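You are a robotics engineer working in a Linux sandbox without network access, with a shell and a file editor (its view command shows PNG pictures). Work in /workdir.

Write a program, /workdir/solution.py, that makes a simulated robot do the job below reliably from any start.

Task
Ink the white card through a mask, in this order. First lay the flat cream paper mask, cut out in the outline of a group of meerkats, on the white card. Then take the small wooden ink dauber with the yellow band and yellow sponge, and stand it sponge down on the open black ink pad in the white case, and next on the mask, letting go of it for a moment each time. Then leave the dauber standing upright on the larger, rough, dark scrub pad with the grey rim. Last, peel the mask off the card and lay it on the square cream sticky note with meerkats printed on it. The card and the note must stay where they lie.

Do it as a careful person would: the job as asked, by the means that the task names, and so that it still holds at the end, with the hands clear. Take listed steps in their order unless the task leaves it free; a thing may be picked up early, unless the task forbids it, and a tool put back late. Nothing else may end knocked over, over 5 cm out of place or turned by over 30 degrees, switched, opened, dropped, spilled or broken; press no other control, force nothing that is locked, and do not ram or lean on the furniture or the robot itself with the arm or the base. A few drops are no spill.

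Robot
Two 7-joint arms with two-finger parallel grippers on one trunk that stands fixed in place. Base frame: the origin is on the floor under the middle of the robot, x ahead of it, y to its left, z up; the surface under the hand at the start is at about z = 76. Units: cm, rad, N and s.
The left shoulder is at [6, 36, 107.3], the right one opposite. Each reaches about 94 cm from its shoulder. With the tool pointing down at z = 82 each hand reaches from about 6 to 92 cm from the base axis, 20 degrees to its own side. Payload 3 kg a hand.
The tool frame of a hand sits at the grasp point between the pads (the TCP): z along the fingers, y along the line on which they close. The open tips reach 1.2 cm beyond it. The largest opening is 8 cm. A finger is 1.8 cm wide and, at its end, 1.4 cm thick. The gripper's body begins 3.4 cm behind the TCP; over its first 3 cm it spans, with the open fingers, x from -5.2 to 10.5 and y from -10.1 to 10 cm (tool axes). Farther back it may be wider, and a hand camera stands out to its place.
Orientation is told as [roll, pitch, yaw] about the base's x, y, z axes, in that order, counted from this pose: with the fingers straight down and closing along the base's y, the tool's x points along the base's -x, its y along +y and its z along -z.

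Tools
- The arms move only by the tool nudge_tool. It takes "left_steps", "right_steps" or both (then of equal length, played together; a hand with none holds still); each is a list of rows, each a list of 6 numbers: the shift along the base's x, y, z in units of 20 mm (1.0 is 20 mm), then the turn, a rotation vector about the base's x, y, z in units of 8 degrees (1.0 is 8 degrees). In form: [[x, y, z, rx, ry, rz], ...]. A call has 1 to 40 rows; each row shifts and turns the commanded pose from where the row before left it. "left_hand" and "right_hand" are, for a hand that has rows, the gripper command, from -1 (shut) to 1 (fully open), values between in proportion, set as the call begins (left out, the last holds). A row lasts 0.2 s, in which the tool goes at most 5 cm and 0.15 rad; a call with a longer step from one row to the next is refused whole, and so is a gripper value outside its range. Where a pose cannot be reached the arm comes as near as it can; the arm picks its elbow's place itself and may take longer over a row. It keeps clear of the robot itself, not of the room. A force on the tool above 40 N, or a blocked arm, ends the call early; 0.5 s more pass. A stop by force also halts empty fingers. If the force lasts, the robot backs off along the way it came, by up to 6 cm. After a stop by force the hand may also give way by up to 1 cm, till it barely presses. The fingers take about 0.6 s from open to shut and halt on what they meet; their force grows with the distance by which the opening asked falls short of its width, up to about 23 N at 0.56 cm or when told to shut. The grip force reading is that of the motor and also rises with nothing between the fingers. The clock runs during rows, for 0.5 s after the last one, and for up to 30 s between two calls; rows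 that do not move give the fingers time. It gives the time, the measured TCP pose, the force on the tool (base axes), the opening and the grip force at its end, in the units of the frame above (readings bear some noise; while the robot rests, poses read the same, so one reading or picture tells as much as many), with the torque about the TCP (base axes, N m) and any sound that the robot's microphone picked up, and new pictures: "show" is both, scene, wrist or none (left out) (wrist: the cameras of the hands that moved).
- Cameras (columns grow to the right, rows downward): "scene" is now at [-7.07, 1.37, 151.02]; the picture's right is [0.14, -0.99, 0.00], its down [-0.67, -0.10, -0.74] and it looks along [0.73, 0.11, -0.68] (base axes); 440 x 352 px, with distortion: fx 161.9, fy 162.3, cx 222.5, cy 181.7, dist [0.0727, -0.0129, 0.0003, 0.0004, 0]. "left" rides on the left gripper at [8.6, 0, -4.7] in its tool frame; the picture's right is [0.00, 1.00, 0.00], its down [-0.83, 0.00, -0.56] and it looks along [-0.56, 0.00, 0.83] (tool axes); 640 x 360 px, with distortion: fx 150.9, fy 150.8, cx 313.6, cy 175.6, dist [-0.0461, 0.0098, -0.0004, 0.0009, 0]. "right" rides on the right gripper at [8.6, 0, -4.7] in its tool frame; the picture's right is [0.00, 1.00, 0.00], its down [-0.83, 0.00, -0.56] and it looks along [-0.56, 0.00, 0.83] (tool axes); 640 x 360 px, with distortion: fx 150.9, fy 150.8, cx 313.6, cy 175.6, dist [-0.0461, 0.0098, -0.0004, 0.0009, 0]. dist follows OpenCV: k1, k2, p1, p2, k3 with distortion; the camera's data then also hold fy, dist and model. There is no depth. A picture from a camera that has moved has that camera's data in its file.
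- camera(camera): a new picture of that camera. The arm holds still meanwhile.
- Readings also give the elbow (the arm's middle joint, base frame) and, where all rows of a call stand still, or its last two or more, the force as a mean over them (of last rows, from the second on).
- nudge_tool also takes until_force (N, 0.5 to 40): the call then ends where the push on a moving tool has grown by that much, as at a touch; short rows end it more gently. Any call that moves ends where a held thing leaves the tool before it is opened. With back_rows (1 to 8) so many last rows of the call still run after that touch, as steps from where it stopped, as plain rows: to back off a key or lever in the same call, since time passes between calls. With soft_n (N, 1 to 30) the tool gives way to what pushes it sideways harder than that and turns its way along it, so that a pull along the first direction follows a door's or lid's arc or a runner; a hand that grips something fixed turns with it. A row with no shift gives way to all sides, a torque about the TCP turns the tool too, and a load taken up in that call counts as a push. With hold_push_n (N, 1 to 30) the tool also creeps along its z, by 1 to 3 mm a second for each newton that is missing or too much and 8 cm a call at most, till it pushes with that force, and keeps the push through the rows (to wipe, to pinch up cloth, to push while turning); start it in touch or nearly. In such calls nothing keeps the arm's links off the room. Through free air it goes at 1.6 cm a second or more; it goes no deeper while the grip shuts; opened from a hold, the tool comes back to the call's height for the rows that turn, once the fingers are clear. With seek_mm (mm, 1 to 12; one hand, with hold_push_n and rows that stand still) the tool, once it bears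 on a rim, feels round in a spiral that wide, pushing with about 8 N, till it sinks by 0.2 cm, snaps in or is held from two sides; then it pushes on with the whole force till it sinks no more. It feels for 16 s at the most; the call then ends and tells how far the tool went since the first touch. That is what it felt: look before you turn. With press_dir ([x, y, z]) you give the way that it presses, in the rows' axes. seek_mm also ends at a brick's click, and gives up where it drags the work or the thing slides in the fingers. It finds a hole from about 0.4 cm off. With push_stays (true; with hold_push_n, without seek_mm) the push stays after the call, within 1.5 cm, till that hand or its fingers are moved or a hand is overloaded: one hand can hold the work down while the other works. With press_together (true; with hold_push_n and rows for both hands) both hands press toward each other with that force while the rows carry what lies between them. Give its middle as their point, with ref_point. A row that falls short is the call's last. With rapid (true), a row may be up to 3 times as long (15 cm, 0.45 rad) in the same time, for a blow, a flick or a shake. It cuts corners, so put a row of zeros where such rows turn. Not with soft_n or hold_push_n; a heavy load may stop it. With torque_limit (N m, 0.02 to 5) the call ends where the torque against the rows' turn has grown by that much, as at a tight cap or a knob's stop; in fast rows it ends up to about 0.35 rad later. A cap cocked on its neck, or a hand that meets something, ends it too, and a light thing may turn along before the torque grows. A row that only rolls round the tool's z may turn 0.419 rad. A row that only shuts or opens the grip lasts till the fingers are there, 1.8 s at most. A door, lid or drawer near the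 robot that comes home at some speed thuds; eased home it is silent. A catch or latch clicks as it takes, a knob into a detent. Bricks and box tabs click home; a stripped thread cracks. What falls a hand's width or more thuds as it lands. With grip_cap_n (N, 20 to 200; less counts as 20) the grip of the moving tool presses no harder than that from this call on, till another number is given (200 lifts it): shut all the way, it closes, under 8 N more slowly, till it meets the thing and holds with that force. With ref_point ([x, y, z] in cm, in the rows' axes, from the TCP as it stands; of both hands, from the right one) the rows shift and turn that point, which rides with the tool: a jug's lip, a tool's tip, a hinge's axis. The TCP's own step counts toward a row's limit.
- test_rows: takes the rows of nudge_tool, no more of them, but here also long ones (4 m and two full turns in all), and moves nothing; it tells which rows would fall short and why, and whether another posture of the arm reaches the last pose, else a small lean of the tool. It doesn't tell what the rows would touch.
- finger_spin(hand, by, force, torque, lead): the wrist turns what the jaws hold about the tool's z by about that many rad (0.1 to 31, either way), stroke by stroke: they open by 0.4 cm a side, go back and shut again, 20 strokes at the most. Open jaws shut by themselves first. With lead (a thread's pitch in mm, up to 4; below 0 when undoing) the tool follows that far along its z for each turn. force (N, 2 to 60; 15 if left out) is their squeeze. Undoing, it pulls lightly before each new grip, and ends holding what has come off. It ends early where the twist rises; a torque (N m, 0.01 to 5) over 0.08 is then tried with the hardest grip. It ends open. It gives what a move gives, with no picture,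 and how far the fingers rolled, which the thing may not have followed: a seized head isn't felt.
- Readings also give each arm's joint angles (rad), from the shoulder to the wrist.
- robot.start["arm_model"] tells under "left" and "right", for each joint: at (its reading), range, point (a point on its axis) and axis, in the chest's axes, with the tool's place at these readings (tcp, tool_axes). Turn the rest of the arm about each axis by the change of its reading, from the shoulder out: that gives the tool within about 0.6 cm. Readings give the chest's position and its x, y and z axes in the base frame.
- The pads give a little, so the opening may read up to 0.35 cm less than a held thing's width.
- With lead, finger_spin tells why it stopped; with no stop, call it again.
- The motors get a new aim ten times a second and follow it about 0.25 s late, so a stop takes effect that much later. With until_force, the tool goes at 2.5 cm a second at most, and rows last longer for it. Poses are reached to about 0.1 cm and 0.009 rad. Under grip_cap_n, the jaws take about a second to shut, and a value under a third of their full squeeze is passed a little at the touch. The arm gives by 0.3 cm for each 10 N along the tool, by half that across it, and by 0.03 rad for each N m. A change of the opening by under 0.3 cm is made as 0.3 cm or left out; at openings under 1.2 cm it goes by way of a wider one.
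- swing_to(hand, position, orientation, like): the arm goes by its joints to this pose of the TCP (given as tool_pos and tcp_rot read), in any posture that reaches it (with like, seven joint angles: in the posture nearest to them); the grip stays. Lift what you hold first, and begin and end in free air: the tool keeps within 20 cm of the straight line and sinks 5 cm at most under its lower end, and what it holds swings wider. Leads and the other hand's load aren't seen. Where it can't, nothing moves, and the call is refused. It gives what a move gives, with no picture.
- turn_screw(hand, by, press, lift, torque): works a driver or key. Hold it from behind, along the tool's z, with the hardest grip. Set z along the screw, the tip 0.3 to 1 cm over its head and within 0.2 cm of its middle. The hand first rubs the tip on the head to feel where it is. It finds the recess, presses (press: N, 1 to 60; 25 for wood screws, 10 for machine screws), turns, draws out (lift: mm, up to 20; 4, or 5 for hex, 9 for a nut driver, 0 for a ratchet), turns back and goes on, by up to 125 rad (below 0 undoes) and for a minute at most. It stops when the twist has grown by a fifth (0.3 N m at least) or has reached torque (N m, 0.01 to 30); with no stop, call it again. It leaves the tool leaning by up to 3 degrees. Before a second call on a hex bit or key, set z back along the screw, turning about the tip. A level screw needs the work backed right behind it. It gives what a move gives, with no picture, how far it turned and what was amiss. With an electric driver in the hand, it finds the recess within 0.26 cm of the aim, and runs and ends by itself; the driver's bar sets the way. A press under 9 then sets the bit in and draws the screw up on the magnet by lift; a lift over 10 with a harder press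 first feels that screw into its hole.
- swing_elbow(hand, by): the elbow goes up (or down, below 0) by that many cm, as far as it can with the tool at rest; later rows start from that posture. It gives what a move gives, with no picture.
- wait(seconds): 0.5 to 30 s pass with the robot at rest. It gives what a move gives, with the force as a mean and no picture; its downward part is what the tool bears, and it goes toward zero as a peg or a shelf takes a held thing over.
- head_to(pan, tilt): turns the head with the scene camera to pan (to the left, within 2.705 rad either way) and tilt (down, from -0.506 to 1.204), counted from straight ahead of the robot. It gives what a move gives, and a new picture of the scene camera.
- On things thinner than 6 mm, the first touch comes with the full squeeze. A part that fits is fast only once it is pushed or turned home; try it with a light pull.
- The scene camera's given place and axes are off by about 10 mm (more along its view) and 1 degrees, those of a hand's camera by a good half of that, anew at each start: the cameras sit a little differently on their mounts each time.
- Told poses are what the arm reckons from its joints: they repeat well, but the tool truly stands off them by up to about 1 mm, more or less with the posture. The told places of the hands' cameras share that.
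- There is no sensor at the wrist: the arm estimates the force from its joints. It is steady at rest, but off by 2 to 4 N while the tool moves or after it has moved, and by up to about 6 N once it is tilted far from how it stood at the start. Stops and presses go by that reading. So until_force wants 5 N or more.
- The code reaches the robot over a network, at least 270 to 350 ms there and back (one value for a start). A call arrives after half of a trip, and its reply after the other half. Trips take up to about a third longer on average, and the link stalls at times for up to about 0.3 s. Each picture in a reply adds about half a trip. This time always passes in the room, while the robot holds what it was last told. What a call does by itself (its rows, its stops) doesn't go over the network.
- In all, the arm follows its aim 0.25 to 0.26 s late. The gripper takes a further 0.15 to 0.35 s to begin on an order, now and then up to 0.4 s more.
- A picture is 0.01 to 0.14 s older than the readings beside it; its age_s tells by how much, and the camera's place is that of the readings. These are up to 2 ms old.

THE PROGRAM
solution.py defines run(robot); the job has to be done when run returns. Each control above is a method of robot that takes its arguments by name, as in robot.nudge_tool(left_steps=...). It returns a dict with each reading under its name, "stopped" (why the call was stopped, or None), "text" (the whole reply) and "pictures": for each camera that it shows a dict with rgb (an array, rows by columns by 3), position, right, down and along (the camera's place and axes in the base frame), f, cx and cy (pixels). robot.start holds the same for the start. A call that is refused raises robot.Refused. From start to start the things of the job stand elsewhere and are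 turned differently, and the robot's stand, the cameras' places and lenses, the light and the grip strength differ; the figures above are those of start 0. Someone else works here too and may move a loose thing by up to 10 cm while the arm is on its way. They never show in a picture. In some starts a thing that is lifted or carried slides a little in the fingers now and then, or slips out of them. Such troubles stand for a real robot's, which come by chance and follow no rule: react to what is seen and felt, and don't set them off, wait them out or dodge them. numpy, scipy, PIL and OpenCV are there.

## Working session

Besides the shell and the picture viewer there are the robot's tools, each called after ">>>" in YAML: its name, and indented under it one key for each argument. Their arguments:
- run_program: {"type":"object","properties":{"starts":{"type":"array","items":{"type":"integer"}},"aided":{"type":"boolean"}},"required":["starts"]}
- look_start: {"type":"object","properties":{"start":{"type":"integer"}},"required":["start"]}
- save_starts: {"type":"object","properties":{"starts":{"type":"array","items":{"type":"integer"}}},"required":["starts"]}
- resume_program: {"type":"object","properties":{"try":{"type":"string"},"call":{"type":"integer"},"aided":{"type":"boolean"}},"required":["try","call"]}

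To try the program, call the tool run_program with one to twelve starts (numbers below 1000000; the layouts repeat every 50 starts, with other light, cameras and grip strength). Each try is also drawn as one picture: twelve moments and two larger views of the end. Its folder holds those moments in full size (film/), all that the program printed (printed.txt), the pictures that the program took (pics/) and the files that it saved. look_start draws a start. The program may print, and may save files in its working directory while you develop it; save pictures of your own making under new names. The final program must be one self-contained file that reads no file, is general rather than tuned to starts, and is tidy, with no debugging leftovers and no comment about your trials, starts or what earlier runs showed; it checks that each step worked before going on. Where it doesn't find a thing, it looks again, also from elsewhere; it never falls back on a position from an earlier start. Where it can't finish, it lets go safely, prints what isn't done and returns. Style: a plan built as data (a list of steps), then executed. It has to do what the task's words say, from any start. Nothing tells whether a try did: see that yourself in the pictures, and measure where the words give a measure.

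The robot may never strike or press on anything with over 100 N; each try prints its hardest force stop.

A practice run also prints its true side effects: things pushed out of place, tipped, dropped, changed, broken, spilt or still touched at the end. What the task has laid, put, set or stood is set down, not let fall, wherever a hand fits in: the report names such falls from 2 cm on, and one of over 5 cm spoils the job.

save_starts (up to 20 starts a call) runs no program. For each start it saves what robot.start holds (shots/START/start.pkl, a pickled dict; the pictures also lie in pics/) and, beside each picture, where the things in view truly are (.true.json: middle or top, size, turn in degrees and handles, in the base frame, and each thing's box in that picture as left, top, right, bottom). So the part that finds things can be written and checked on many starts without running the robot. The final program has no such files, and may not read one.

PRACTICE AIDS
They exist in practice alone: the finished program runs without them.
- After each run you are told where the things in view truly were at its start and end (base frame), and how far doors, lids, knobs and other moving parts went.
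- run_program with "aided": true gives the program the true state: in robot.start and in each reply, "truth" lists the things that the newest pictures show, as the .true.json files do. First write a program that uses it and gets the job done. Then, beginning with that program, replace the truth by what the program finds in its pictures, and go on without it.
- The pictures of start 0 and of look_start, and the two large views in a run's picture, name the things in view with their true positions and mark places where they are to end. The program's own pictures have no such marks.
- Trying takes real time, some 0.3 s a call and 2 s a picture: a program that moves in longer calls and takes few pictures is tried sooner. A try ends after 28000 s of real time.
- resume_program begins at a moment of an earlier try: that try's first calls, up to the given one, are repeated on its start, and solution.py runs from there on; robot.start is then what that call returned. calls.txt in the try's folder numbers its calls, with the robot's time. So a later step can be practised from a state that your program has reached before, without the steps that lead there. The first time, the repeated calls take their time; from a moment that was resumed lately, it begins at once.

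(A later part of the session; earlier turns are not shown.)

>>> run_program:
  starts: [108,126,158,159,160,161,162,163,164,165]
  aided: true

```text
start 108: the program ran to its end; ended at 584 s after 288 calls; force stops 0; side effects: none; picture: runs/105_start108/film.png
truly, at the start (base frame, cm): flat meerkat mask middle [41.4, 0.0, 76.0], its own corners [[40.0, 3.4, 76.0], [40.0, -3.4, 76.0], [43.9, -1.2, 76.0], [44.1, -0.1, 76.0]], 100% lying open; white stamped card middle [55.9, 5.5, 76.3], its own corners [[50.8, 11.9, 76.3], [50.8, -0.8, 76.3], [61.0, -0.8, 76.3], [61.0, 11.9, 76.3]], 100% lying open; yellow ink dauber middle [31.1, -10.2, 78.5], turned -77.0 degrees; black ink pad middle [69.3, -16.2, 77.7], turned -84.0 degrees; stamp scrub pad middle [39.8, 38.3, 76.7], turned 17.0 degrees; stamped sticky note middle [53.8, -9.3, 76.5], its own corners [[50.0, -5.5, 76.3], [50.0, -13.1, 76.3], [57.6, -13.1, 76.8], [57.5, -5.5, 76.8]], 100% lying open; ink pad lid middle [69.3, -16.2, 76.7], turned -84.0 degrees; lid of the red ink pad middle [64.7, -45.0, 77.7], turned to -0.0 degrees (shut 0.0, open 170.0); red ink pad middle [65.0, -45.0, 76.7], turned -90.0 degrees; meerkat stamp middle [69.1, 9.4, 78.3], turned -87.0 degrees; cream card middle [51.5, -46.0, 76.0], its own corners [[47.5, -41.0, 76.0], [48.1, -51.4, 76.0], [55.5, -51.1, 76.0], [54.9, -40.6, 76.0]], 100% lying open; blue cap middle [71.0, 43.0, 77.6], turned -90.0 degrees; blue ink cube middle [71.0, 43.0, 76.8], turned -90.0 degrees; large acrylic block middle [69.8, 8.9, 77.1], turned -86.0 degrees; grid paper pad middle [61.7, -2.1, 76.1], turned -90.0 degrees; wooden sun stamp middle [82.5, -42.0, 77.2], turned -86.0 degrees
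truly, at the end (base frame, cm): flat meerkat mask middle [53.1, -9.3, 76.5], its own corners [[51.6, -6.0, 76.3], [52.1, -12.8, 76.3], [54.5, -10.3, 77.4], [54.4, -9.3, 77.4]], 100% lying open; white stamped card middle [56.0, 5.5, 76.3], its own corners [[50.9, 11.9, 76.3], [50.9, -0.8, 76.3], [61.1, -0.8, 76.3], [61.1, 11.9, 76.3]], 100% lying open; yellow ink dauber middle [40.0, 38.6, 79.9], turned -81.0 degrees; black ink pad middle [69.3, -16.2, 77.7], turned -84.0 degrees; stamp scrub pad middle [39.8, 38.3, 76.7], turned 17.0 degrees; stamped sticky note middle [53.8, -9.3, 76.3], its own corners [[50.0, -5.5, 76.3], [50.1, -13.1, 76.3], [57.6, -13.1, 76.3], [57.6, -5.5, 76.3]], 100% lying open; cream card middle [51.5, -46.0, 76.0], its own corners [[47.5, -41.0, 76.0], [48.1, -51.4, 76.0], [55.5, -51.1, 76.0], [54.9, -40.6, 76.0]], 100% lying open; lid of the red ink pad middle [64.7, -45.0, 77.7], turned to -0.0 degrees (shut 0.0, open 170.0); red ink pad middle [65.0, -45.0, 76.7], turned -90.0 degrees; blue card middle [51.0, -60.0, 76.0], its own corners [[47.7, -54.5, 76.0], [46.9, -65.0, 76.0], [54.3, -65.5, 76.0], [55.0, -55.0, 76.0]], 100% lying open; blue cap middle [71.0, 43.0, 77.6], turned -90.0 degrees; red cap middle [69.0, 50.0, 77.6], turned -90.0 degrees; blue ink cube middle [71.0, 43.0, 76.8], turned -90.0 degrees; red ink cube middle [69.0, 50.0, 76.8], turned -90.0 degrees; lid of the blue ink pad middle [64.7, -60.0, 77.7], turned to -0.0 degrees (shut 0.0, open 170.0); blue ink pad middle [65.0, -60.0, 76.7], turned -90.0 degrees
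truly, parts that move: lid of the red ink pad turns from 0 (shut) to 170 (open) degrees: -0 at the start, -0 to -0 on the way, -0 at the end; lid of the blue ink pad turns from 0 (shut) to 170 (open) degrees: -0 at the start, -0 to -0 on the way, -0 at the end

start 126: the program ran to its end; ended at 1006 s after 496 calls; force stops 0; side effects: none; picture: runs/105_start126/film.png
truly, at the start (base frame, cm): flat meerkat mask middle [41.4, -5.0, 76.0], its own corners [[40.0, -1.6, 76.0], [40.0, -8.4, 76.0], [43.9, -6.2, 76.0], [44.1, -5.1, 76.0]], 100% lying open; white stamped card middle [55.9, 0.5, 76.3], its own corners [[50.8, 6.9, 76.3], [50.8, -5.8, 76.3], [61.0, -5.8, 76.3], [61.0, 6.9, 76.3]], 100% lying open; yellow ink dauber middle [34.8, -32.3, 78.5], turned 0.0 degrees; black ink pad middle [69.3, -21.2, 77.7], turned -84.0 degrees; stamp scrub pad middle [33.1, 30.9, 76.7], turned 5.0 degrees; stamped sticky note middle [53.8, -14.3, 76.5], its own corners [[50.0, -10.5, 76.3], [50.0, -18.1, 76.3], [57.6, -18.1, 76.8], [57.5, -10.5, 76.8]], 100% lying open; meerkat stamp middle [69.1, 4.4, 78.3], turned -87.0 degrees; large acrylic block middle [69.8, 3.9, 77.1], turned -86.0 degrees; ink pad lid middle [69.3, -21.2, 76.7], turned -84.0 degrees; grid paper pad middle [61.7, -7.1, 76.1], turned -90.0 degrees; blue cap middle [71.0, 38.0, 77.6], turned -90.0 degrees; blue ink cube middle [71.0, 38.0, 76.8], turned -90.0 degrees; lid of the red ink pad middle [64.7, -50.0, 77.7], turned to -0.0 degrees (shut 0.0, open 170.0); cream card middle [51.5, -51.0, 76.0], its own corners [[47.5, -46.0, 76.0], [48.1, -56.4, 76.0], [55.5, -56.1, 76.0], [54.9, -45.6, 76.0]], 100% lying open; red ink pad middle [65.0, -50.0, 76.7], turned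 -90.0 degrees; small acrylic block middle [87.0, 15.0, 76.8], turned -95.0 degrees
truly, at the end (base frame, cm): flat meerkat mask middle [53.2, -14.5, 76.5], its own corners [[51.8, -11.1, 76.3], [52.0, -17.9, 76.3], [54.5, -15.6, 77.4], [54.5, -14.5, 77.3]], 100% lying open; white stamped card middle [56.1, 0.5, 76.3], its own corners [[51.0, 6.8, 76.3], [51.0, -5.9, 76.3], [61.2, -5.9, 76.3], [61.1, 6.8, 76.3]], 100% lying open; yellow ink dauber middle [32.1, 31.1, 79.9], turned 117.0 degrees; black ink pad middle [69.3, -21.2, 77.7], turned -84.0 degrees; stamp scrub pad middle [32.7, 30.8, 76.7], turned 5.0 degrees; stamped sticky note middle [53.8, -14.3, 76.3], its own corners [[50.0, -10.5, 76.3], [50.1, -18.1, 76.3], [57.6, -18.1, 76.3], [57.6, -10.5, 76.3]], 100% lying open; cream card middle [51.5, -51.0, 76.0], its own corners [[47.5, -46.0, 76.0], [48.1, -56.4, 76.0], [55.5, -56.1, 76.0], [54.9, -45.6, 76.0]], 100% lying open; lid of the red ink pad middle [64.7, -50.0, 77.7], turned to -0.0 degrees (shut 0.0, open 170.0); red ink pad middle [65.0, -50.0, 76.7], turned -90.0 degrees; red cap middle [69.0, 45.0, 77.6], turned -90.0 degrees; red ink cube middle [69.0, 45.0, 76.8], turned -90.0 degrees; blue cap middle [71.0, 38.0, 77.6], turned -90.0 degrees; blue card middle [51.0, -65.0, 76.0], its own corners [[47.7, -59.5, 76.0], [46.9, -70.0, 76.0], [54.3, -70.5, 76.0], [55.0, -60.0, 76.0]], 100% lying open; blue ink cube middle [71.0, 38.0, 76.8], turned -90.0 degrees; ink pad lid middle [69.3, -21.2, 76.7], turned -84.0 degrees; stamping press middle [60.5, 65.0, 77.3], turned -90.0 degrees
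truly, parts that move: lid of the red ink pad turns from 0 (shut) to 170 (open) degrees: -0 at the start, -0 to -0 on the way, -0 at the end; lid of the blue ink pad turns from 0 (shut) to 170 (open) degrees: -0 at the start, -0 to -0 on the way, -0 at the end; lid of the stamping press turns from 0 (shut) to 112 (open) degrees: 112 at the start, 112 to 112 on the way, 112 at the end
leave the dauber on the scrub pad: the dauber slipped out of the fingers
leave the dauber on the scrub pad: the dauber slipped out of the fingers
leave the dauber on the scrub pad: the dauber slipped out of the fingers
leave the dauber on the scrub pad: the dauber slipped out of the fingers

start 158: the program ran to its end; ended at 564 s after 291 calls; force stops 0; side effects: none; picture: runs/105_start158/film.png
truly, at the start (base frame, cm): flat meerkat mask middle [41.4, 0.0, 76.0], its own corners [[40.0, 3.4, 76.0], [40.0, -3.4, 76.0], [43.9, -1.2, 76.0], [44.1, -0.1, 76.0]], 100% lying open; white stamped card middle [55.9, 5.5, 76.3], its own corners [[50.8, 11.9, 76.3], [50.8, -0.8, 76.3], [61.0, -0.8, 76.3], [61.0, 11.9, 76.3]], 100% lying open; yellow ink dauber middle [31.1, -10.2, 78.5], turned -77.0 degrees; black ink pad middle [69.3, -16.2, 77.7], turned -84.0 degrees; stamp scrub pad middle [39.8, 38.3, 76.7], turned 17.0 degrees; stamped sticky note middle [53.8, -9.3, 76.5], its own corners [[50.0, -5.5, 76.3], [50.0, -13.1, 76.3], [57.6, -13.1, 76.8], [57.5, -5.5, 76.8]], 100% lying open; ink pad lid middle [69.3, -16.2, 76.7], turned -84.0 degrees; grid paper pad middle [61.7, -2.1, 76.1], turned -90.0 degrees; meerkat stamp middle [69.1, 9.4, 78.3], turned -87.0 degrees; large acrylic block middle [69.8, 8.9, 77.1], turned -86.0 degrees; blue cap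 middle [71.0, 43.0, 77.6], turned -90.0 degrees; blue ink cube middle [71.0, 43.0, 76.8], turned -90.0 degrees; red cap middle [69.0, 50.0, 77.6], turned -90.0 degrees; cream card middle [51.5, -46.0, 76.0], its own corners [[47.5, -41.0, 76.0], [48.1, -51.4, 76.0], [55.5, -51.1, 76.0], [54.9, -40.6, 76.0]], 100% lying open; red ink cube middle [69.0, 50.0, 76.8], turned -90.0 degrees; lid of the red ink pad middle [64.7, -45.0, 77.7], turned to -0.0 degrees (shut 0.0, open 170.0)
truly, at the end (base frame, cm): flat meerkat mask middle [53.4, -9.6, 76.5], its own corners [[51.8, -6.3, 76.3], [52.4, -13.0, 76.3], [54.5, -10.6, 77.5], [54.5, -9.5, 77.5]], 100% lying open; white stamped card middle [56.1, 5.5, 76.3], its own corners [[51.0, 11.8, 76.3], [51.0, -0.9, 76.3], [61.2, -0.9, 76.3], [61.2, 11.8, 76.3]], 100% lying open; yellow ink dauber middle [39.8, 38.5, 79.9], turned -81.0 degrees; black ink pad middle [69.4, -16.2, 77.7], turned -84.0 degrees; stamp scrub pad middle [39.8, 38.3, 76.7], turned 17.0 degrees; stamped sticky note middle [53.8, -9.3, 76.3], its own corners [[50.0, -5.5, 76.3], [50.1, -13.1, 76.3], [57.6, -13.1, 76.3], [57.6, -5.5, 76.3]], 100% lying open; cream card middle [51.5, -46.0, 76.0], its own corners [[47.5, -41.0, 76.0], [48.1, -51.4, 76.0], [55.5, -51.1, 76.0], [54.9, -40.6, 76.0]], 100% lying open; lid of the red ink pad middle [64.7, -45.0, 77.7], turned to -0.0 degrees (shut 0.0, open 170.0); red ink pad middle [65.0, -45.0, 76.7], turned -90.0 degrees; blue card middle [51.0, -60.0, 76.0], its own corners [[47.7, -54.5, 76.0], [46.9, -65.0, 76.0], [54.3, -65.5, 76.0], [55.0, -55.0, 76.0]], 100% lying open; blue cap middle [71.0, 43.0, 77.6], turned -90.0 degrees; red cap middle [69.0, 50.0, 77.6], turned -90.0 degrees; blue ink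 cube middle [71.0, 43.0, 76.8], turned -90.0 degrees; red ink cube middle [69.0, 50.0, 76.8], turned -90.0 degrees; lid of the blue ink pad middle [64.7, -60.0, 77.7], turned to -0.0 degrees (shut 0.0, open 170.0); blue ink pad middle [65.0, -60.0, 76.7], turned -90.0 degrees
truly, parts that move: lid of the red ink pad turns from 0 (shut) to 170 (open) degrees: -0 at the start, -0 to -0 on the way, -0 at the end; lid of the blue ink pad turns from 0 (shut) to 170 (open) degrees: -0 at the start, -0 to -0 on the way, -0 at the end

start 159: the program ran to its end; ended at 627 s after 306 calls; force stops 0; side effects: none; picture: runs/105_start159/film.png
truly, at the start (base frame, cm): flat meerkat mask middle [41.4, 0.0, 76.0], its own corners [[40.0, 3.4, 76.0], [40.0, -3.4, 76.0], [43.9, -1.2, 76.0], [44.1, -0.1, 76.0]], 100% lying open; white stamped card middle [55.9, 5.6, 76.3], its own corners [[50.8, 11.9, 76.3], [50.8, -0.8, 76.3], [61.0, -0.8, 76.3], [61.0, 11.9, 76.3]], 100% lying open; yellow ink dauber middle [34.4, -9.3, 78.5], turned 41.0 degrees; black ink pad middle [69.3, -16.2, 77.7], turned -84.0 degrees; stamp scrub pad middle [54.2, 28.6, 76.7], turned -114.0 degrees; stamped sticky note middle [53.8, -9.3, 76.5], its own corners [[50.0, -5.5, 76.3], [50.0, -13.1, 76.3], [57.6, -13.0, 76.8], [57.5, -5.4, 76.8]], 100% lying open; meerkat stamp middle [69.1, 9.4, 78.3], turned -87.0 degrees; large acrylic block middle [69.8, 8.9, 77.1], turned -86.0 degrees; ink pad lid middle [69.3, -16.2, 76.7], turned -84.0 degrees; blue cap middle [71.0, 43.0, 77.6], turned -90.0 degrees; grid paper pad middle [61.7, -2.1, 76.1], turned -90.0 degrees; blue ink cube middle [71.0, 43.0, 76.8], turned -90.0 degrees; small acrylic block middle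 [87.0, 20.0, 76.8], turned -95.0 degrees; red cap middle [69.0, 50.0, 77.6], turned -90.0 degrees; red ink cube middle [69.0, 50.0, 76.8], turned -90.0 degrees; cream card middle [51.5, -46.0, 76.0], its own corners [[47.5, -41.0, 76.0], [48.1, -51.4, 76.0], [55.5, -51.0, 76.0], [54.9, -40.6, 76.0]], 100% lying open
truly, at the end (base frame, cm): flat meerkat mask middle [53.3, -9.4, 76.5], its own corners [[51.9, -6.1, 76.3], [52.1, -12.8, 76.3], [54.5, -10.5, 77.6], [54.5, -9.4, 77.4]], 100% lying open; white stamped card middle [56.1, 5.5, 76.3], its own corners [[51.0, 11.9, 76.3], [51.1, -0.8, 76.3], [61.2, -0.8, 76.3], [61.2, 11.9, 76.3]], 100% lying open; yellow ink dauber middle [54.2, 28.8, 79.9], turned 45.0 degrees; black ink pad middle [69.5, -16.1, 77.7], turned -84.0 degrees; stamp scrub pad middle [54.2, 28.6, 76.7], turned -114.0 degrees; stamped sticky note middle [53.9, -9.3, 76.3], its own corners [[50.0, -5.5, 76.3], [50.1, -13.1, 76.3], [57.7, -13.1, 76.3], [57.6, -5.5, 76.3]], 100% lying open; cream card middle [51.5, -46.0, 76.0], its own corners [[47.5, -41.0, 76.0], [48.1, -51.4, 76.0], [55.5, -51.0, 76.0], [54.9, -40.6, 76.0]], 100% lying open; lid of the red ink pad middle [64.7, -45.0, 77.7], turned to -0.0 degrees (shut 0.0, open 170.0); red ink pad middle [65.0, -45.0, 76.7], turned -90.0 degrees; blue card middle [51.0, -60.0, 76.0], its own corners [[47.7, -54.5, 76.0], [46.9, -65.0, 76.0], [54.3, -65.5, 76.0], [55.1, -55.0, 76.0]], 100% lying open; blue cap middle [71.0, 43.0, 77.6], turned -90.0 degrees; red cap middle [69.0, 50.0, 77.6], turned -90.0 degrees; blue ink cube middle [71.0, 43.0, 76.8], turned -90.0 degrees; red ink cube middle [69.0, 50.0, 76.8], turned -90.0 degrees; lid of the blue ink pad middle [64.7, -60.0, 77.7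], turned to -0.0 degrees (shut 0.0, open 170.0); blue ink pad middle [65.0, -60.0, 76.7], turned -90.0 degrees
truly, parts that move: lid of the red ink pad turns from 0 (shut) to 170 (open) degrees: -0 at the start, -0 to -0 on the way, -0 at the end; lid of the blue ink pad turns from 0 (shut) to 170 (open) degrees: -0 at the start, -0 to -0 on the way, -0 at the end

start 160: the program ran to its end; ended at 523 s after 265 calls; force stops 0; side effects: none; picture: runs/105_start160/film.png
truly, at the start (base frame, cm): flat meerkat mask middle [51.4, -10.0, 76.0], its own corners [[50.0, -6.6, 76.0], [50.0, -13.4, 76.0], [53.9, -11.2, 76.0], [54.1, -10.1, 76.0]], 100% lying open; white stamped card middle [65.9, -4.5, 76.3], its own corners [[60.8, 1.9, 76.3], [60.8, -10.8, 76.3], [71.0, -10.8, 76.3], [71.0, 1.9, 76.3]], 100% lying open; yellow ink dauber middle [47.1, -26.9, 78.5], turned -39.0 degrees; black ink pad middle [79.3, -26.2, 77.7], turned -84.0 degrees; stamp scrub pad middle [36.3, 21.6, 76.7], turned 180.0 degrees; stamped sticky note middle [63.8, -19.3, 76.5], its own corners [[60.0, -15.5, 76.3], [60.0, -23.1, 76.3], [67.6, -23.1, 76.8], [67.5, -15.5, 76.8]], 100% lying open; meerkat stamp middle [79.1, -0.6, 78.3], turned -87.0 degrees; large acrylic block middle [79.8, -1.1, 77.1], turned -86.0 degrees; blue cap middle [81.0, 33.0, 77.6], turned -90.0 degrees; blue ink cube middle [81.0, 33.0, 76.8], turned -90.0 degrees; grid paper pad middle [71.7, -12.1, 76.1], turned -90.0 degrees; red cap middle [79.0, 40.0, 77.6], turned -90.0 degrees; red ink cube middle [79.0, 40.0, 76.8], turned -90.0 degrees; cream card middle [61.5, -56.0, 76.0], its own corners [[57.5, -51.0, 76.0], [58.1, -61.4, 76.0], [65.5, -61.1, 76.0], [64.9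, -50.6, 76.0]], 100% lying open; ink pad lid middle [79.3, -26.2, 76.7], turned -84.0 degrees
truly, at the end (base frame, cm): flat meerkat mask middle [63.5, -19.4, 76.5], its own corners [[62.1, -16.0, 76.3], [62.3, -22.8, 76.3], [64.8, -20.5, 77.5], [64.7, -19.4, 77.4]], 100% lying open; white stamped card middle [66.1, -4.5, 76.3], its own corners [[61.1, 1.8, 76.3], [61.0, -10.9, 76.3], [71.2, -10.9, 76.3], [71.2, 1.8, 76.3]], 100% lying open; yellow ink dauber middle [36.3, 21.8, 79.9], turned -45.0 degrees; black ink pad middle [79.4, -26.2, 77.7], turned -84.0 degrees; stamp scrub pad middle [36.3, 21.6, 76.7], turned 180.0 degrees; stamped sticky note middle [63.8, -19.3, 76.3], its own corners [[60.0, -15.5, 76.3], [60.1, -23.1, 76.3], [67.6, -23.1, 76.3], [67.6, -15.5, 76.3]], 100% lying open; disc magnet middle [61.3, 53.6, 77.4], turned -90.0 degrees; disc magnet middle [64.0, 53.6, 77.4], turned -90.0 degrees; cream card middle [61.5, -56.0, 76.0], its own corners [[57.5, -51.0, 76.0], [58.1, -61.4, 76.0], [65.5, -61.1, 76.0], [64.9, -50.6, 76.0]], 100% lying open; stamping press middle [70.5, 60.0, 77.3], turned -90.0 degrees; lid of the red ink pad middle [74.7, -55.0, 77.7], turned to -0.0 degrees (shut 0.0, open 170.0); red cap middle [79.0, 40.0, 77.6], turned -90.0 degrees; red ink cube middle [79.0, 40.0, 76.8], turned -90.0 degrees; red ink pad middle [75.0, -55.0, 76.7], turned -90.0 degrees; blue card middle [61.0, -70.0, 76.0], its own corners [[57.7, -64.5, 76.0], [56.9, -75.0, 76.0], [64.3, -75.5, 76.0], [65.0, -65.0, 76.0]], 100% lying open
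truly, parts that move: lid of the red ink pad turns from 0 (shut) to 170 (open) degrees: -0 at the start, -0 to -0 on the way, -0 at the end

start 161: the program ran to its end; ended at 527 s after 260 calls; force stops 0; side effects: none; picture: runs/105_start161/film.png
truly, at the start (base frame, cm): flat meerkat mask middle [41.4, 0.0, 76.0], its own corners [[40.0, 3.4, 76.0], [40.0, -3.4, 76.0], [43.9, -1.2, 76.0], [44.1, -0.1, 76.0]], 100% lying open; white stamped card middle [55.9, 5.6, 76.3], its own corners [[50.8, 11.9, 76.3], [50.8, -0.8, 76.3], [61.0, -0.8, 76.3], [61.0, 11.9, 76.3]], 100% lying open; yellow ink dauber middle [22.6, -2.8, 78.5], turned -122.0 degrees; black ink pad middle [69.3, -16.2, 77.7], turned -84.0 degrees; stamp scrub pad middle [35.2, 13.8, 76.7], turned 92.0 degrees; stamped sticky note middle [53.8, -9.3, 76.5], its own corners [[50.0, -5.5, 76.3], [50.0, -13.1, 76.3], [57.6, -13.0, 76.8], [57.5, -5.4, 76.8]], 100% lying open; ink pad lid middle [69.3, -16.2, 76.7], turned -84.0 degrees; lid of the red ink pad middle [64.7, -45.0, 77.7], turned to -0.0 degrees (shut 0.0, open 170.0); red ink pad middle [65.0, -45.0, 76.7], turned -90.0 degrees; cream card middle [51.5, -46.0, 76.0], its own corners [[47.5, -41.0, 76.0], [48.1, -51.4, 76.0], [55.5, -51.0, 76.0], [54.9, -40.6, 76.0]], 100% lying open; wooden sun stamp middle [82.5, -42.0, 77.2], turned -86.0 degrees; birthday cling stamp middle [87.5, -23.0, 76.2], turned -88.0 degrees; grid paper pad middle [61.7, -2.1, 76.1], turned -90.0 degrees; blue cap middle [71.0, 43.0, 77.6], turned -90.0 degrees; meerkat stamp middle [69.1, 9.4, 78.3], turned -87.0 degrees; blue ink cube middle [71.0, 43.0, 76.8], turned -90.0 degrees
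truly, at the end (base frame, cm): flat meerkat mask middle [53.2, -9.3, 76.5], its own corners [[51.6, -6.0, 76.3], [52.2, -12.8, 76.3], [54.6, -10.3, 77.5], [54.5, -9.2, 77.5]], 100% lying open; white stamped card middle [56.1, 5.5, 76.3], its own corners [[51.0, 11.9, 76.3], [51.0, -0.8, 76.3], [61.2, -0.8, 76.3], [61.2, 11.9, 76.3]], 100% lying open; yellow ink dauber middle [35.2, 14.1, 79.9], turned -114.0 degrees; black ink pad middle [69.4, -16.1, 77.7], turned -84.0 degrees; stamp scrub pad middle [35.2, 13.8, 76.7], turned 92.0 degrees; stamped sticky note middle [53.8, -9.3, 76.3], its own corners [[50.0, -5.5, 76.3], [50.1, -13.1, 76.3], [57.6, -13.1, 76.3], [57.6, -5.5, 76.3]], 100% lying open; cream card middle [51.5, -46.0, 76.0], its own corners [[47.5, -41.0, 76.0], [48.1, -51.4, 76.0], [55.5, -51.0, 76.0], [54.9, -40.6, 76.0]], 100% lying open; lid of the red ink pad middle [64.7, -45.0, 77.7], turned to -0.0 degrees (shut 0.0, open 170.0); red ink pad middle [65.0, -45.0, 76.7], turned -90.0 degrees; blue card middle [51.0, -60.0, 76.0], its own corners [[47.7, -54.5, 76.0], [46.9, -65.0, 76.0], [54.3, -65.5, 76.0], [55.1, -55.0, 76.0]], 100% lying open; blue cap middle [71.0, 43.0, 77.6], turned -90.0 degrees; red cap middle [69.0, 50.0, 77.6], turned -90.0 degrees; blue ink cube middle [71.0, 43.0, 76.8], turned -90.0 degrees; red ink cube middle [69.0, 50.0, 76.8], turned -90.0 degrees; lid of the blue ink pad middle [64.7, -60.0, 77.7], turned to -0.0 degrees (shut 0.0, open 170.0); blue ink pad middle [65.0, -60.0, 76.7], turned -90.0 degrees
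truly, parts that move: lid of the red ink pad turns from 0 (shut) to 170 (open) degrees: -0 at the start, -0 to -0 on the way, -0 at the end; lid of the blue ink pad turns from 0 (shut) to 170 (open) degrees: -0 at the start, -0 to -0 on the way, -0 at the end

start 162: the program ran to its end; ended at 520 s after 259 calls; force stops 0; side effects: none; picture: runs/105_start162/film.png
truly, at the start (base frame, cm): flat meerkat mask middle [46.4, 0.0, 76.0], its own corners [[45.0, 3.4, 76.0], [45.0, -3.4, 76.0], [48.9, -1.2, 76.0], [49.1, -0.1, 76.0]], 100% lying open; white stamped card middle [60.9, 5.6, 76.3], its own corners [[55.8, 11.9, 76.3], [55.8, -0.8, 76.3], [66.0, -0.8, 76.3], [66.0, 11.9, 76.3]], 100% lying open; yellow ink dauber middle [33.5, -12.6, 78.5], turned 52.0 degrees; black ink pad middle [74.3, -16.2, 77.7], turned -84.0 degrees; stamp scrub pad middle [36.2, 12.0, 76.7], turned -81.0 degrees; stamped sticky note middle [58.8, -9.3, 76.5], its own corners [[55.0, -5.5, 76.3], [55.0, -13.1, 76.3], [62.6, -13.0, 76.8], [62.5, -5.4, 76.8]], 100% lying open; cream card middle [56.5, -46.0, 76.0], its own corners [[52.5, -41.0, 76.0], [53.1, -51.4, 76.0], [60.5, -51.0, 76.0], [59.9, -40.6, 76.0]], 100% lying open; lid of the red ink pad middle [69.7, -45.0, 77.7], turned to -0.0 degrees (shut 0.0, open 170.0); red ink pad middle [70.0, -45.0, 76.7], turned -90.0 degrees; meerkat stamp middle [74.1, 9.4, 78.3], turned -87.0 degrees; ink pad lid middle [74.3, -16.2, 76.7], turned -84.0 degrees; large acrylic block middle [74.8, 8.9, 77.1], turned -86.0 degrees; grid paper pad middle [66.7, -2.1, 76.1], turned -90.0 degrees; blue card middle [56.0, -60.0, 76.0], its own corners [[52.7, -54.5, 76.0], [51.9, -65.0, 76.0], [59.3, -65.5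, 76.0], [60.1, -55.0, 76.0]], 100% lying open; lid of the blue ink pad middle [69.7, -60.0, 77.7], turned to -0.0 degrees (shut 0.0, open 170.0); blue ink pad middle [70.0, -60.0, 76.7], turned -90.0 degrees
truly, at the end (base frame, cm): flat meerkat mask middle [58.2, -9.4, 76.5], its own corners [[56.6, -6.0, 76.3], [57.1, -12.8, 76.3], [59.5, -10.4, 77.4], [59.4, -9.3, 77.4]], 100% lying open; white stamped card middle [61.1, 5.6, 76.3], its own corners [[56.0, 11.9, 76.3], [56.0, -0.8, 76.3], [66.2, -0.8, 76.3], [66.1, 11.9, 76.3]], 100% lying open; yellow ink dauber middle [36.2, 12.2, 79.9], turned 48.0 degrees; black ink pad middle [74.4, -16.2, 77.7], turned -84.0 degrees; stamp scrub pad middle [36.2, 12.0, 76.7], turned -81.0 degrees; stamped sticky note middle [58.8, -9.3, 76.3], its own corners [[55.0, -5.5, 76.3], [55.1, -13.1, 76.3], [62.6, -13.1, 76.3], [62.6, -5.5, 76.3]], 100% lying open; cream card middle [56.5, -46.0, 76.0], its own corners [[52.5, -41.0, 76.0], [53.1, -51.4, 76.0], [60.5, -51.0, 76.0], [59.9, -40.6, 76.0]], 100% lying open; blue card middle [56.0, -60.0, 76.0], its own corners [[52.7, -54.5, 76.0], [51.9, -65.0, 76.0], [59.3, -65.5, 76.0], [60.1, -55.0, 76.0]], 100% lying open; lid of the red ink pad middle [69.7, -45.0, 77.7], turned to -0.0 degrees (shut 0.0, open 170.0); red ink pad middle [70.0, -45.0, 76.7], turned -90.0 degrees; red cap middle [74.0, 50.0, 77.6], turned -90.0 degrees; blue cap middle [76.0, 43.0, 77.6], turned -90.0 degrees; red ink cube middle [74.0, 50.0, 76.8], turned -90.0 degrees; blue ink cube middle [76.0, 43.0, 76.8], turned -90.0 degrees; lid of the blue ink pad middle [69.7, -60.0, 77.7], turned to -0.0 degrees (shut 0.0, open 170.0); blue ink pad middle [70.0, -60.0, 76.7], turned -90.0 degrees
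truly, parts that move: lid of the red ink pad turns from 0 (shut) to 170 (open) degrees: -0 at the start, -0 to -0 on the way, -0 at the end; lid of the blue ink pad turns from 0 (shut) to 170 (open) degrees: -0 at the start, -0 to -0 on the way, -0 at the end

start 163: the program ran to its end; ended at 581 s after 285 calls; force stops 0; side effects: none; picture: runs/105_start163/film.png
truly, at the start (base frame, cm): flat meerkat mask middle [46.4, 0.0, 76.0], its own corners [[45.0, 3.4, 76.0], [45.0, -3.4, 76.0], [48.9, -1.2, 76.0], [49.1, -0.1, 76.0]], 100% lying open; white stamped card middle [60.9, 5.6, 76.3], its own corners [[55.8, 11.9, 76.3], [55.8, -0.8, 76.3], [66.0, -0.8, 76.3], [66.0, 11.9, 76.3]], 100% lying open; yellow ink dauber middle [25.4, -13.6, 78.5], turned -64.0 degrees; black ink pad middle [74.3, -16.2, 77.7], turned -84.0 degrees; stamp scrub pad middle [57.4, 29.6, 76.7], turned -178.0 degrees; stamped sticky note middle [58.8, -9.3, 76.5], its own corners [[55.0, -5.5, 76.3], [55.0, -13.1, 76.3], [62.6, -13.0, 76.8], [62.5, -5.4, 76.8]], 100% lying open; meerkat stamp middle [74.1, 9.4, 78.3], turned -87.0 degrees; large acrylic block middle [74.8, 8.9, 77.1], turned -86.0 degrees; blue cap middle [76.0, 43.0, 77.6], turned -90.0 degrees; ink pad lid middle [74.3, -16.2, 76.7], turned -84.0 degrees; blue ink cube middle [76.0, 43.0, 76.8], turned -90.0 degrees; grid paper pad middle [66.7, -2.1, 76.1], turned -90.0 degrees; red cap middle [74.0, 50.0, 77.6], turned -90.0 degrees; red ink cube middle [74.0, 50.0, 76.8], turned -90.0 degrees; cream card middle [56.5, -46.0, 76.0], its own corners [[52.5, -41.0, 76.0], [53.1, -51.4, 76.0], [60.5, -51.0, 76.0], [59.9, -40.6, 76.0]], 100% lying open; lid of the red ink pad middle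 [69.7, -45.0, 77.7], turned to -0.0 degrees (shut 0.0, open 170.0)
truly, at the end (base frame, cm): flat meerkat mask middle [58.4, -9.3, 76.5], its own corners [[56.8, -6.1, 76.3], [57.5, -12.8, 76.3], [59.6, -10.4, 77.5], [59.5, -9.3, 77.5]], 100% lying open; white stamped card middle [61.1, 5.6, 76.3], its own corners [[56.0, 11.9, 76.3], [56.1, -0.8, 76.3], [66.2, -0.8, 76.3], [66.2, 11.9, 76.3]], 100% lying open; yellow ink dauber middle [57.4, 29.6, 79.9], turned -63.0 degrees; black ink pad middle [74.3, -16.1, 77.7], turned -84.0 degrees; stamp scrub pad middle [57.4, 29.6, 76.7], turned -178.0 degrees; stamped sticky note middle [58.8, -9.3, 76.3], its own corners [[55.0, -5.5, 76.3], [55.1, -13.1, 76.3], [62.6, -13.0, 76.3], [62.6, -5.4, 76.3]], 100% lying open; cream card middle [56.5, -46.0, 76.0], its own corners [[52.5, -41.0, 76.0], [53.1, -51.4, 76.0], [60.5, -51.0, 76.0], [59.9, -40.6, 76.0]], 100% lying open; blue card middle [56.0, -60.0, 76.0], its own corners [[52.7, -54.5, 76.0], [51.9, -65.0, 76.0], [59.3, -65.5, 76.0], [60.1, -55.0, 76.0]], 100% lying open; lid of the red ink pad middle [69.7, -45.0, 77.7], turned to -0.0 degrees (shut 0.0, open 170.0); red ink pad middle [70.0, -45.0, 76.7], turned -90.0 degrees; red cap middle [74.0, 50.0, 77.6], turned -90.0 degrees; blue cap middle [76.0, 43.0, 77.6], turned -90.0 degrees; red ink cube middle [74.0, 50.0, 76.8], turned -90.0 degrees; blue ink cube middle [76.0, 43.0, 76.8], turned -90.0 degrees; lid of the blue ink pad middle [69.7, -60.0, 77.7], turned to -0.0 degrees (shut 0.0, open 170.0); blue ink pad middle [70.0, -60.0, 76.7], turned -90.0 degrees
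truly, parts that move: lid of the red ink pad turns from 0 (shut) to 170 (open) degrees: -0 at the start, -0 to -0 on the way, -0 at the end; lid of the blue ink pad turns from 0 (shut) to 170 (open) degrees: -0 at the start, -0 to -0 on the way, -0 at the end

start 164: the program ran to its end; ended at 680 s after 335 calls; force stops 1, the hardest at 40 N; side effects: none; picture: runs/105_start164/film.png
truly, at the start (base frame, cm): flat meerkat mask middle [41.4, 5.0, 76.0], its own corners [[40.0, 8.4, 76.0], [40.0, 1.6, 76.0], [43.9, 3.8, 76.0], [44.1, 4.9, 76.0]], 100% lying open; white stamped card middle [55.9, 10.5, 76.3], its own corners [[50.8, 16.9, 76.3], [50.8, 4.2, 76.3], [61.0, 4.2, 76.3], [61.0, 16.9, 76.3]], 100% lying open; yellow ink dauber middle [23.6, -10.3, 78.5], turned 51.0 degrees; black ink pad middle [69.3, -11.2, 77.7], turned -84.0 degrees; stamp scrub pad middle [50.9, 36.5, 76.7], turned 30.0 degrees; stamped sticky note middle [53.8, -4.3, 76.5], its own corners [[50.0, -0.5, 76.3], [50.0, -8.1, 76.3], [57.6, -8.1, 76.8], [57.5, -0.5, 76.8]], 100% lying open; ink pad lid middle [69.3, -11.2, 76.7], turned -84.0 degrees; grid paper pad middle [61.7, 2.9, 76.1], turned -90.0 degrees; blue cap middle [71.0, 48.0, 77.6], turned -90.0 degrees; blue ink cube middle [71.0, 48.0, 76.8], turned -90.0 degrees; meerkat stamp middle [69.1, 14.4, 78.3], turned -87.0 degrees; red cap middle [69.0, 55.0, 77.6], turned -90.0 degrees; large acrylic block middle [69.8, 13.9, 77.1], turned -86.0 degrees; lid of the red ink pad middle [64.7, -40.0, 77.7], turned to -0.0 degrees (shut 0.0, open 170.0); red ink cube middle [69.0, 55.0, 76.8], turned -90.0 degrees; red ink pad middle [65.0, -40.0, 76.7], turned -90.0 degrees
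truly, at the end (base frame, cm): flat meerkat mask middle [53.6, -4.3, 76.5], its own corners [[52.2, -1.0, 76.3], [52.4, -7.7, 76.3], [54.6, -5.4, 77.5], [54.6, -4.3, 77.4]], 100% lying open; white stamped card middle [56.0, 10.5, 76.3], its own corners [[51.0, 16.9, 76.3], [51.0, 4.2, 76.3], [61.1, 4.2, 76.3], [61.1, 16.9, 76.3]], 100% lying open; yellow ink dauber middle [50.9, 36.7, 79.9], turned 43.0 degrees; black ink pad middle [69.5, -11.0, 77.7], turned -84.0 degrees; stamp scrub pad middle [50.9, 36.5, 76.7], turned 30.0 degrees; stamped sticky note middle [53.8, -4.3, 76.3], its own corners [[50.0, -0.5, 76.3], [50.1, -8.1, 76.3], [57.6, -8.1, 76.3], [57.6, -0.5, 76.3]], 100% lying open; cream card middle [51.5, -41.0, 76.0], its own corners [[47.5, -36.0, 76.0], [48.1, -46.4, 76.0], [55.5, -46.1, 76.0], [54.9, -35.6, 76.0]], 100% lying open; blue card middle [51.0, -55.0, 76.0], its own corners [[47.7, -49.5, 76.0], [46.9, -60.0, 76.0], [54.3, -60.5, 76.0], [55.0, -50.0, 76.0]], 100% lying open; lid of the red ink pad middle [64.7, -40.0, 77.7], turned to -0.0 degrees (shut 0.0, open 170.0); red ink pad middle [65.0, -40.0, 76.7], turned -90.0 degrees; lid of the blue ink pad middle [64.7, -55.0, 77.7], turned to -0.0 degrees (shut 0.0, open 170.0); blue ink pad middle [65.0, -55.0, 76.7], turned -90.0 degrees; blue cap middle [71.0, 48.0, 77.6], turned -90.0 degrees; blue ink cube middle [71.0, 48.0, 76.8], turned -90.0 degrees; red cap middle [69.0, 55.0, 77.6], turned -90.0 degrees; red ink cube middle [69.0, 55.0, 76.8], turned -90.0 degrees
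truly, parts that move: lid of the red ink pad turns from 0 (shut) to 170 (open) degrees: -0 at the start, -0 to -0 on the way, -0 at the end; lid of the blue ink pad turns from 0 (shut) to 170 (open) degrees: -0 at the start, -0 to -0 on the way, -0 at the end
stand the dauber on the mask: the right hand was stopped in row 2 (right hand): the force on the tool passed its limit at 40 N (the readings are from after the stop); the commanded pose is now the measured one

start 165: the program ran to its end; ended at 659 s after 320 calls; force stops 1, the hardest at 40 N; side effects: none; picture: runs/105_start165/film.png
truly, at the start (base frame, cm): flat meerkat mask middle [41.4, -5.0, 76.0], its own corners [[40.0, -1.6, 76.0], [40.0, -8.4, 76.0], [43.9, -6.2, 76.0], [44.1, -5.1, 76.0]], 100% lying open; white stamped card middle [55.9, 0.5, 76.3], its own corners [[50.8, 6.9, 76.3], [50.8, -5.8, 76.3], [61.0, -5.8, 76.3], [61.0, 6.9, 76.3]], 100% lying open; yellow ink dauber middle [38.6, -39.5, 78.5], turned -46.0 degrees; black ink pad middle [69.3, -21.2, 77.7], turned -84.0 degrees; stamp scrub pad middle [44.2, 29.9, 76.7], turned 103.0 degrees; stamped sticky note middle [53.8, -14.3, 76.5], its own corners [[50.0, -10.5, 76.3], [50.0, -18.1, 76.3], [57.6, -18.1, 76.8], [57.5, -10.5, 76.8]], 100% lying open; ink pad lid middle [69.3, -21.2, 76.7], turned -84.0 degrees; meerkat stamp middle [69.1, 4.4, 78.3], turned -87.0 degrees; grid paper pad middle [61.7, -7.1, 76.1], turned -90.0 degrees; cream card middle [51.5, -51.0, 76.0], its own corners [[47.5, -46.0, 76.0], [48.1, -56.4, 76.0], [55.5, -56.1, 76.0], [54.9, -45.6, 76.0]], 100% lying open; large acrylic block middle [69.8, 3.9, 77.1], turned -86.0 degrees; lid of the red ink pad middle [64.7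, -50.0, 77.7], turned to -0.0 degrees (shut 0.0, open 170.0); blue cap middle [71.0, 38.0, 77.6], turned -90.0 degrees; red ink pad middle [65.0, -50.0, 76.7], turned -90.0 degrees; blue ink cube middle [71.0, 38.0, 76.8], turned -90.0 degrees; red cap middle [69.0, 45.0, 77.6], turned -90.0 degrees
truly, at the end (base frame, cm): flat meerkat mask middle [53.5, -14.5, 76.5], its own corners [[52.1, -11.1, 76.3], [52.3, -17.9, 76.3], [54.8, -15.6, 77.5], [54.7, -14.5, 77.4]], 100% lying open; white stamped card middle [56.1, 0.5, 76.3], its own corners [[51.0, 6.8, 76.3], [51.0, -5.9, 76.3], [61.1, -5.8, 76.3], [61.1, 6.9, 76.3]], 100% lying open; yellow ink dauber middle [44.2, 30.0, 79.9], turned -44.0 degrees; black ink pad middle [69.6, -21.2, 77.7], turned -84.0 degrees; stamp scrub pad middle [44.2, 29.9, 76.7], turned 103.0 degrees; stamped sticky note middle [53.8, -14.3, 76.3], its own corners [[50.0, -10.5, 76.3], [50.1, -18.1, 76.3], [57.7, -18.1, 76.3], [57.6, -10.5, 76.3]], 100% lying open; cream card middle [51.5, -51.0, 76.0], its own corners [[47.5, -46.0, 76.0], [48.1, -56.4, 76.0], [55.5, -56.1, 76.0], [54.9, -45.6, 76.0]], 100% lying open; lid of the red ink pad middle [64.7, -50.0, 77.7], turned to -0.0 degrees (shut 0.0, open 170.0); red ink pad middle [65.0, -50.0, 76.7], turned -90.0 degrees; red cap middle [69.0, 45.0, 77.6], turned -90.0 degrees; red ink cube middle [69.0, 45.0, 76.8], turned -90.0 degrees; blue cap middle [71.0, 38.0, 77.6], turned -90.0 degrees; blue ink cube middle [71.0, 38.0, 76.8], turned -90.0 degrees; blue card middle [51.0, -65.0, 76.0], its own corners [[47.7, -59.5, 76.0], [46.9, -70.0, 76.0], [54.3, -70.5, 76.0], [55.0, -60.0, 76.0]], 100% lying open; ink pad lid middle [69.5, -21.2, 76.7], turned -84.0 degrees;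 stamping press middle [60.5, 65.0, 77.3], turned -90.0 degrees
truly, parts that move: lid of the red ink pad turns from 0 (shut) to 170 (open) degrees: -0 at the start, -0 to -0 on the way, -0 at the end; lid of the blue ink pad turns from 0 (shut) to 170 (open) degrees: -0 at the start, -0 to -0 on the way, -0 at the end
stand the dauber on the mask: the right hand was stopped in row 2 (right hand): the force on the tool passed its limit at 40 N (the readings are from after the stop); the commanded pose is now the measured one
```

```bash
cd /workdir; python3 dev/chk.py 105 | cut -c1-140; for s in 164 165; do echo "#### $s"; grep -B9 -A9 'passed its limit' runs/105_start$s/log.txt | grep -v '^!!' | sed 's/q\[.*e\[[^]]*\]//' | cut -c1-105 | head -20; done
```

```text
108 mask/card [-0.7 -2.5] edge 0.5 | daub/mask [-0.3 -0.3] t0 | card 0.1/0 note 0.1/1 | mask/note [-0.7  0. ] edge 0.3 | scrub 0.4 t0 | side
126 mask/card [-0.8 -2.5] edge 0.5 | daub/mask [-0.4 -0.3] t0 | card 0.2/0 note 0.1/1 | mask/note [-0.6 -0.2] edge 0.2 | scrub 0.7 t0 | side
158 mask/card [-0.  -2.3] edge 0.6 | daub/mask [-0.2 -0.3] t0 | card 0.2/0 note 0.1/1 | mask/note [-0.4 -0.3] edge 0.1 | scrub 0.2 t0 | side
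159 mask/card [-0.7 -2.3] edge 0.7 | daub/mask [-0.4 -0.4] t0 | card 0.2/0 note 0.1/1 | mask/note [-0.6 -0.1] edge 0.3 | scrub 0.2 t0 | side
160 mask/card [-0.8 -2.5] edge 0.4 | daub/mask [-0.3 -0.2] t0 | card 0.2/-0 note 0.0/1 | mask/note [-0.3 -0.1] edge 0.3 | scrub 0.2 t0 | sid
161 mask/card [-0.9 -2.4] edge 0.5 | daub/mask [-0.3 -0.5] t0 | card 0.2/0 note 0.1/1 | mask/note [-0.6  0. ] edge 0.3 | scrub 0.3 t0 | side
162 mask/card [-0.8 -2.5] edge 0.5 | daub/mask [-0.  -0.4] t0 | card 0.2/0 note 0.1/1 | mask/note [-0.6 -0.1] edge 0.3 | scrub 0.2 t0 | side
163 mask/card [-0.7 -2.3] edge 0.7 | daub/mask [-0.3 -0.5] t0 | card 0.2/0 note 0.1/1 | mask/note [-0.4 -0. ] edge 0.3 | scrub 0.0 t0 | side
164 mask/card [-0.3 -2.5] edge 0.5 | daub/mask [-0.3 -0.4] t0 | card 0.2/0 note 0.1/1 | mask/note [-0.2  0. ] edge 0.4 | scrub 0.2 t0 | side
165 mask/card [-0.9 -2.4] edge 0.6 | daub/mask [-0.3 -0.4] t0 | card 0.2/0 note 0.1/1 | mask/note [-0.4 -0.2] edge 0.2 | scrub 0.1 t0 | side
#### 164
  .163 t324 l14 [56.15,16.60,84.16] [0.011,0.829,1.546] F[-3,0,2] w6.39 g0   
  .164 t326 l4 [56.08,16.56,79.13] [-0.003,0.829,1.535] F[-2,-0,2] w6.39 g0   
  .165 t327 l5 [56.02,16.63,78.35] [-0.003,0.827,1.536] F[-1,-1,1] w6.39 g0   
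  .166 t333 l40 [56.03,16.64,77.94] [-0.002,0.827,1.536] F[-2,-1,2] w6.39 g0  STOP stopped in row 24 (lef
  .167 t335 l8 [56.06,16.63,77.92] [-0.002,0.829,1.536] F[-4,-0,10] w6.39 g0   
  .168 t337 r3 [55.28,7.80,84.23] [0.000,0.002,1.550] F[-0,0,-0] w1.29 g36   
  .169 t338 r3 [55.31,7.77,80.66] [0.000,0.002,1.541] F[-0,1,-1] w1.29 g36   
  .170 t342 r22 [55.27,7.79,79.05] [0.000,0.002,1.541] F[2,1,1] w1.29 g36  STOP stopped in row 16 (right 
  .171 t346 r16 [55.38,8.01,79.02] [-0.003,-0.003,1.541] F[-0,2,10] w1.26 g36   
  .172 t348 r2 [55.43,7.97,79.05] [-0.005,-0.003,1.541] F[1,2,4] w1.26 g36  STOP stopped in row 2 (right 
  .173 t349 r3 [55.37,7.93,83.06] [-0.003,-0.002,1.541] F[1,1,1] w1.26 g36   
  .174 t351 r4 [52.59,1.70,84.86] [-0.003,-0.003,1.541] F[2,1,-1] w1.26 g36   
  .175 t352 l5 [56.11,16.59,84.16] [-0.002,0.829,1.536] F[-1,-1,0] w6.39 g0   
  .176 t356 l14 [42.00,38.02,99.92] [-0.002,0.003,-0.005] F[2,-2,-1] w6.39 g0   
  .177 t359 r9 [69.58,-11.32,84.23] [0.000,-0.004,1.571] F[0,1,0] w1.26 g36   
  .178 t360 r2 [69.63,-11.35,82.84] [-0.004,0.005,1.569] F[1,1,0] w1.26 g36   
  .179 t364 r39 [69.68,-11.33,81.29] [-0.004,0.005,1.569] F[1,1,0] w1.26 g36  STOP stopped in row 18 (rig
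  .180 t368 r16 [69.80,-11.27,81.26] [-0.005,0.002,1.571] F[-0,0,9] w1.26 g36   
  .181 t370 r2 [69.76,-11.32,81.26] [-0.005,0.004,1.569] F[1,1,5] w1.26 g36   
  .182 t372 r4 [69.75,-11.32,81.27] [-0.003,0.005,1.569] F[1,1,-1] w2.07 g0   
#### 165
  .138 t281 l14 [55.81,6.62,84.23] [0.011,0.831,1.563] F[2,-0,2] w6.40 g0   
  .139 t283 l4 [55.95,6.74,79.20] [-0.004,0.833,1.550] F[-0,-1,1] w6.40 g0   
  .140 t285 l5 [55.89,6.74,78.24] [-0.003,0.831,1.550] F[-1,-1,1] w6.40 g0   
  .141 t292 l40 [55.89,6.76,77.81] [-0.002,0.831,1.552] F[-1,-1,2] w6.40 g0  STOP stopped in row 33 (left
  .142 t295 l8 [55.92,6.76,77.79] [0.002,0.833,1.552] F[-2,-1,9] w6.40 g0   
  .143 t297 r3 [54.78,-2.09,84.25] [-0.002,0.002,1.557] F[2,1,-2] w1.32 g31   
  .144 t298 r3 [54.86,-2.15,80.71] [0.000,-0.004,1.565] F[2,-0,-1] w1.32 g31   
  .145 t302 r22 [54.88,-2.16,79.17] [0.000,-0.004,1.565] F[1,1,0] w1.32 g32  STOP stopped in row 15 (righ
  .146 t306 r16 [55.04,-2.08,79.03] [-0.002,-0.004,1.565] F[2,-1,10] w1.25 g31   
  .147 t307 r2 [55.05,-2.10,79.06] [-0.002,-0.004,1.565] F[1,-0,1] w1.25 g31  STOP stopped in row 2 (righ
  .148 t309 r3 [55.04,-2.14,83.10] [0.000,-0.004,1.565] F[1,0,-2] w1.25 g31   
  .149 t310 r4 [52.62,-8.28,84.84] [-0.002,-0.005,1.565] F[1,0,-1] w1.25 g31   
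  .150 t312 l5 [55.96,6.77,84.17] [0.002,0.833,1.554] F[2,1,-1] w6.40 g0   
  .151 t316 l14 [42.02,37.97,99.94] [-0.002,0.003,-0.005] F[1,-2,-2] w6.40 g0   
  .152 t319 r9 [69.92,-21.42,84.19] [0.000,-0.005,1.565] F[2,1,-1] w1.25 g31   
  .153 t320 r2 [69.92,-21.42,83.04] [0.000,0.002,1.579] F[1,1,-1] w1.25 g31   
  .154 t324 r39 [69.89,-21.37,81.30] [0.000,0.002,1.579] F[1,1,1] w1.25 g31  STOP stopped in row 18 (righ
  .155 t328 r16 [70.02,-21.40,81.27] [-0.002,-0.003,1.580] F[-1,1,11] w1.25 g31   
  .156 t330 r2 [69.97,-21.40,81.28] [-0.003,0.000,1.579] F[3,-1,7] w1.25 g31   
  .157 t332 r4 [69.96,-21.41,81.29] [-0.003,0.000,1.579] F[2,-0,0] w2.05 g0   
```

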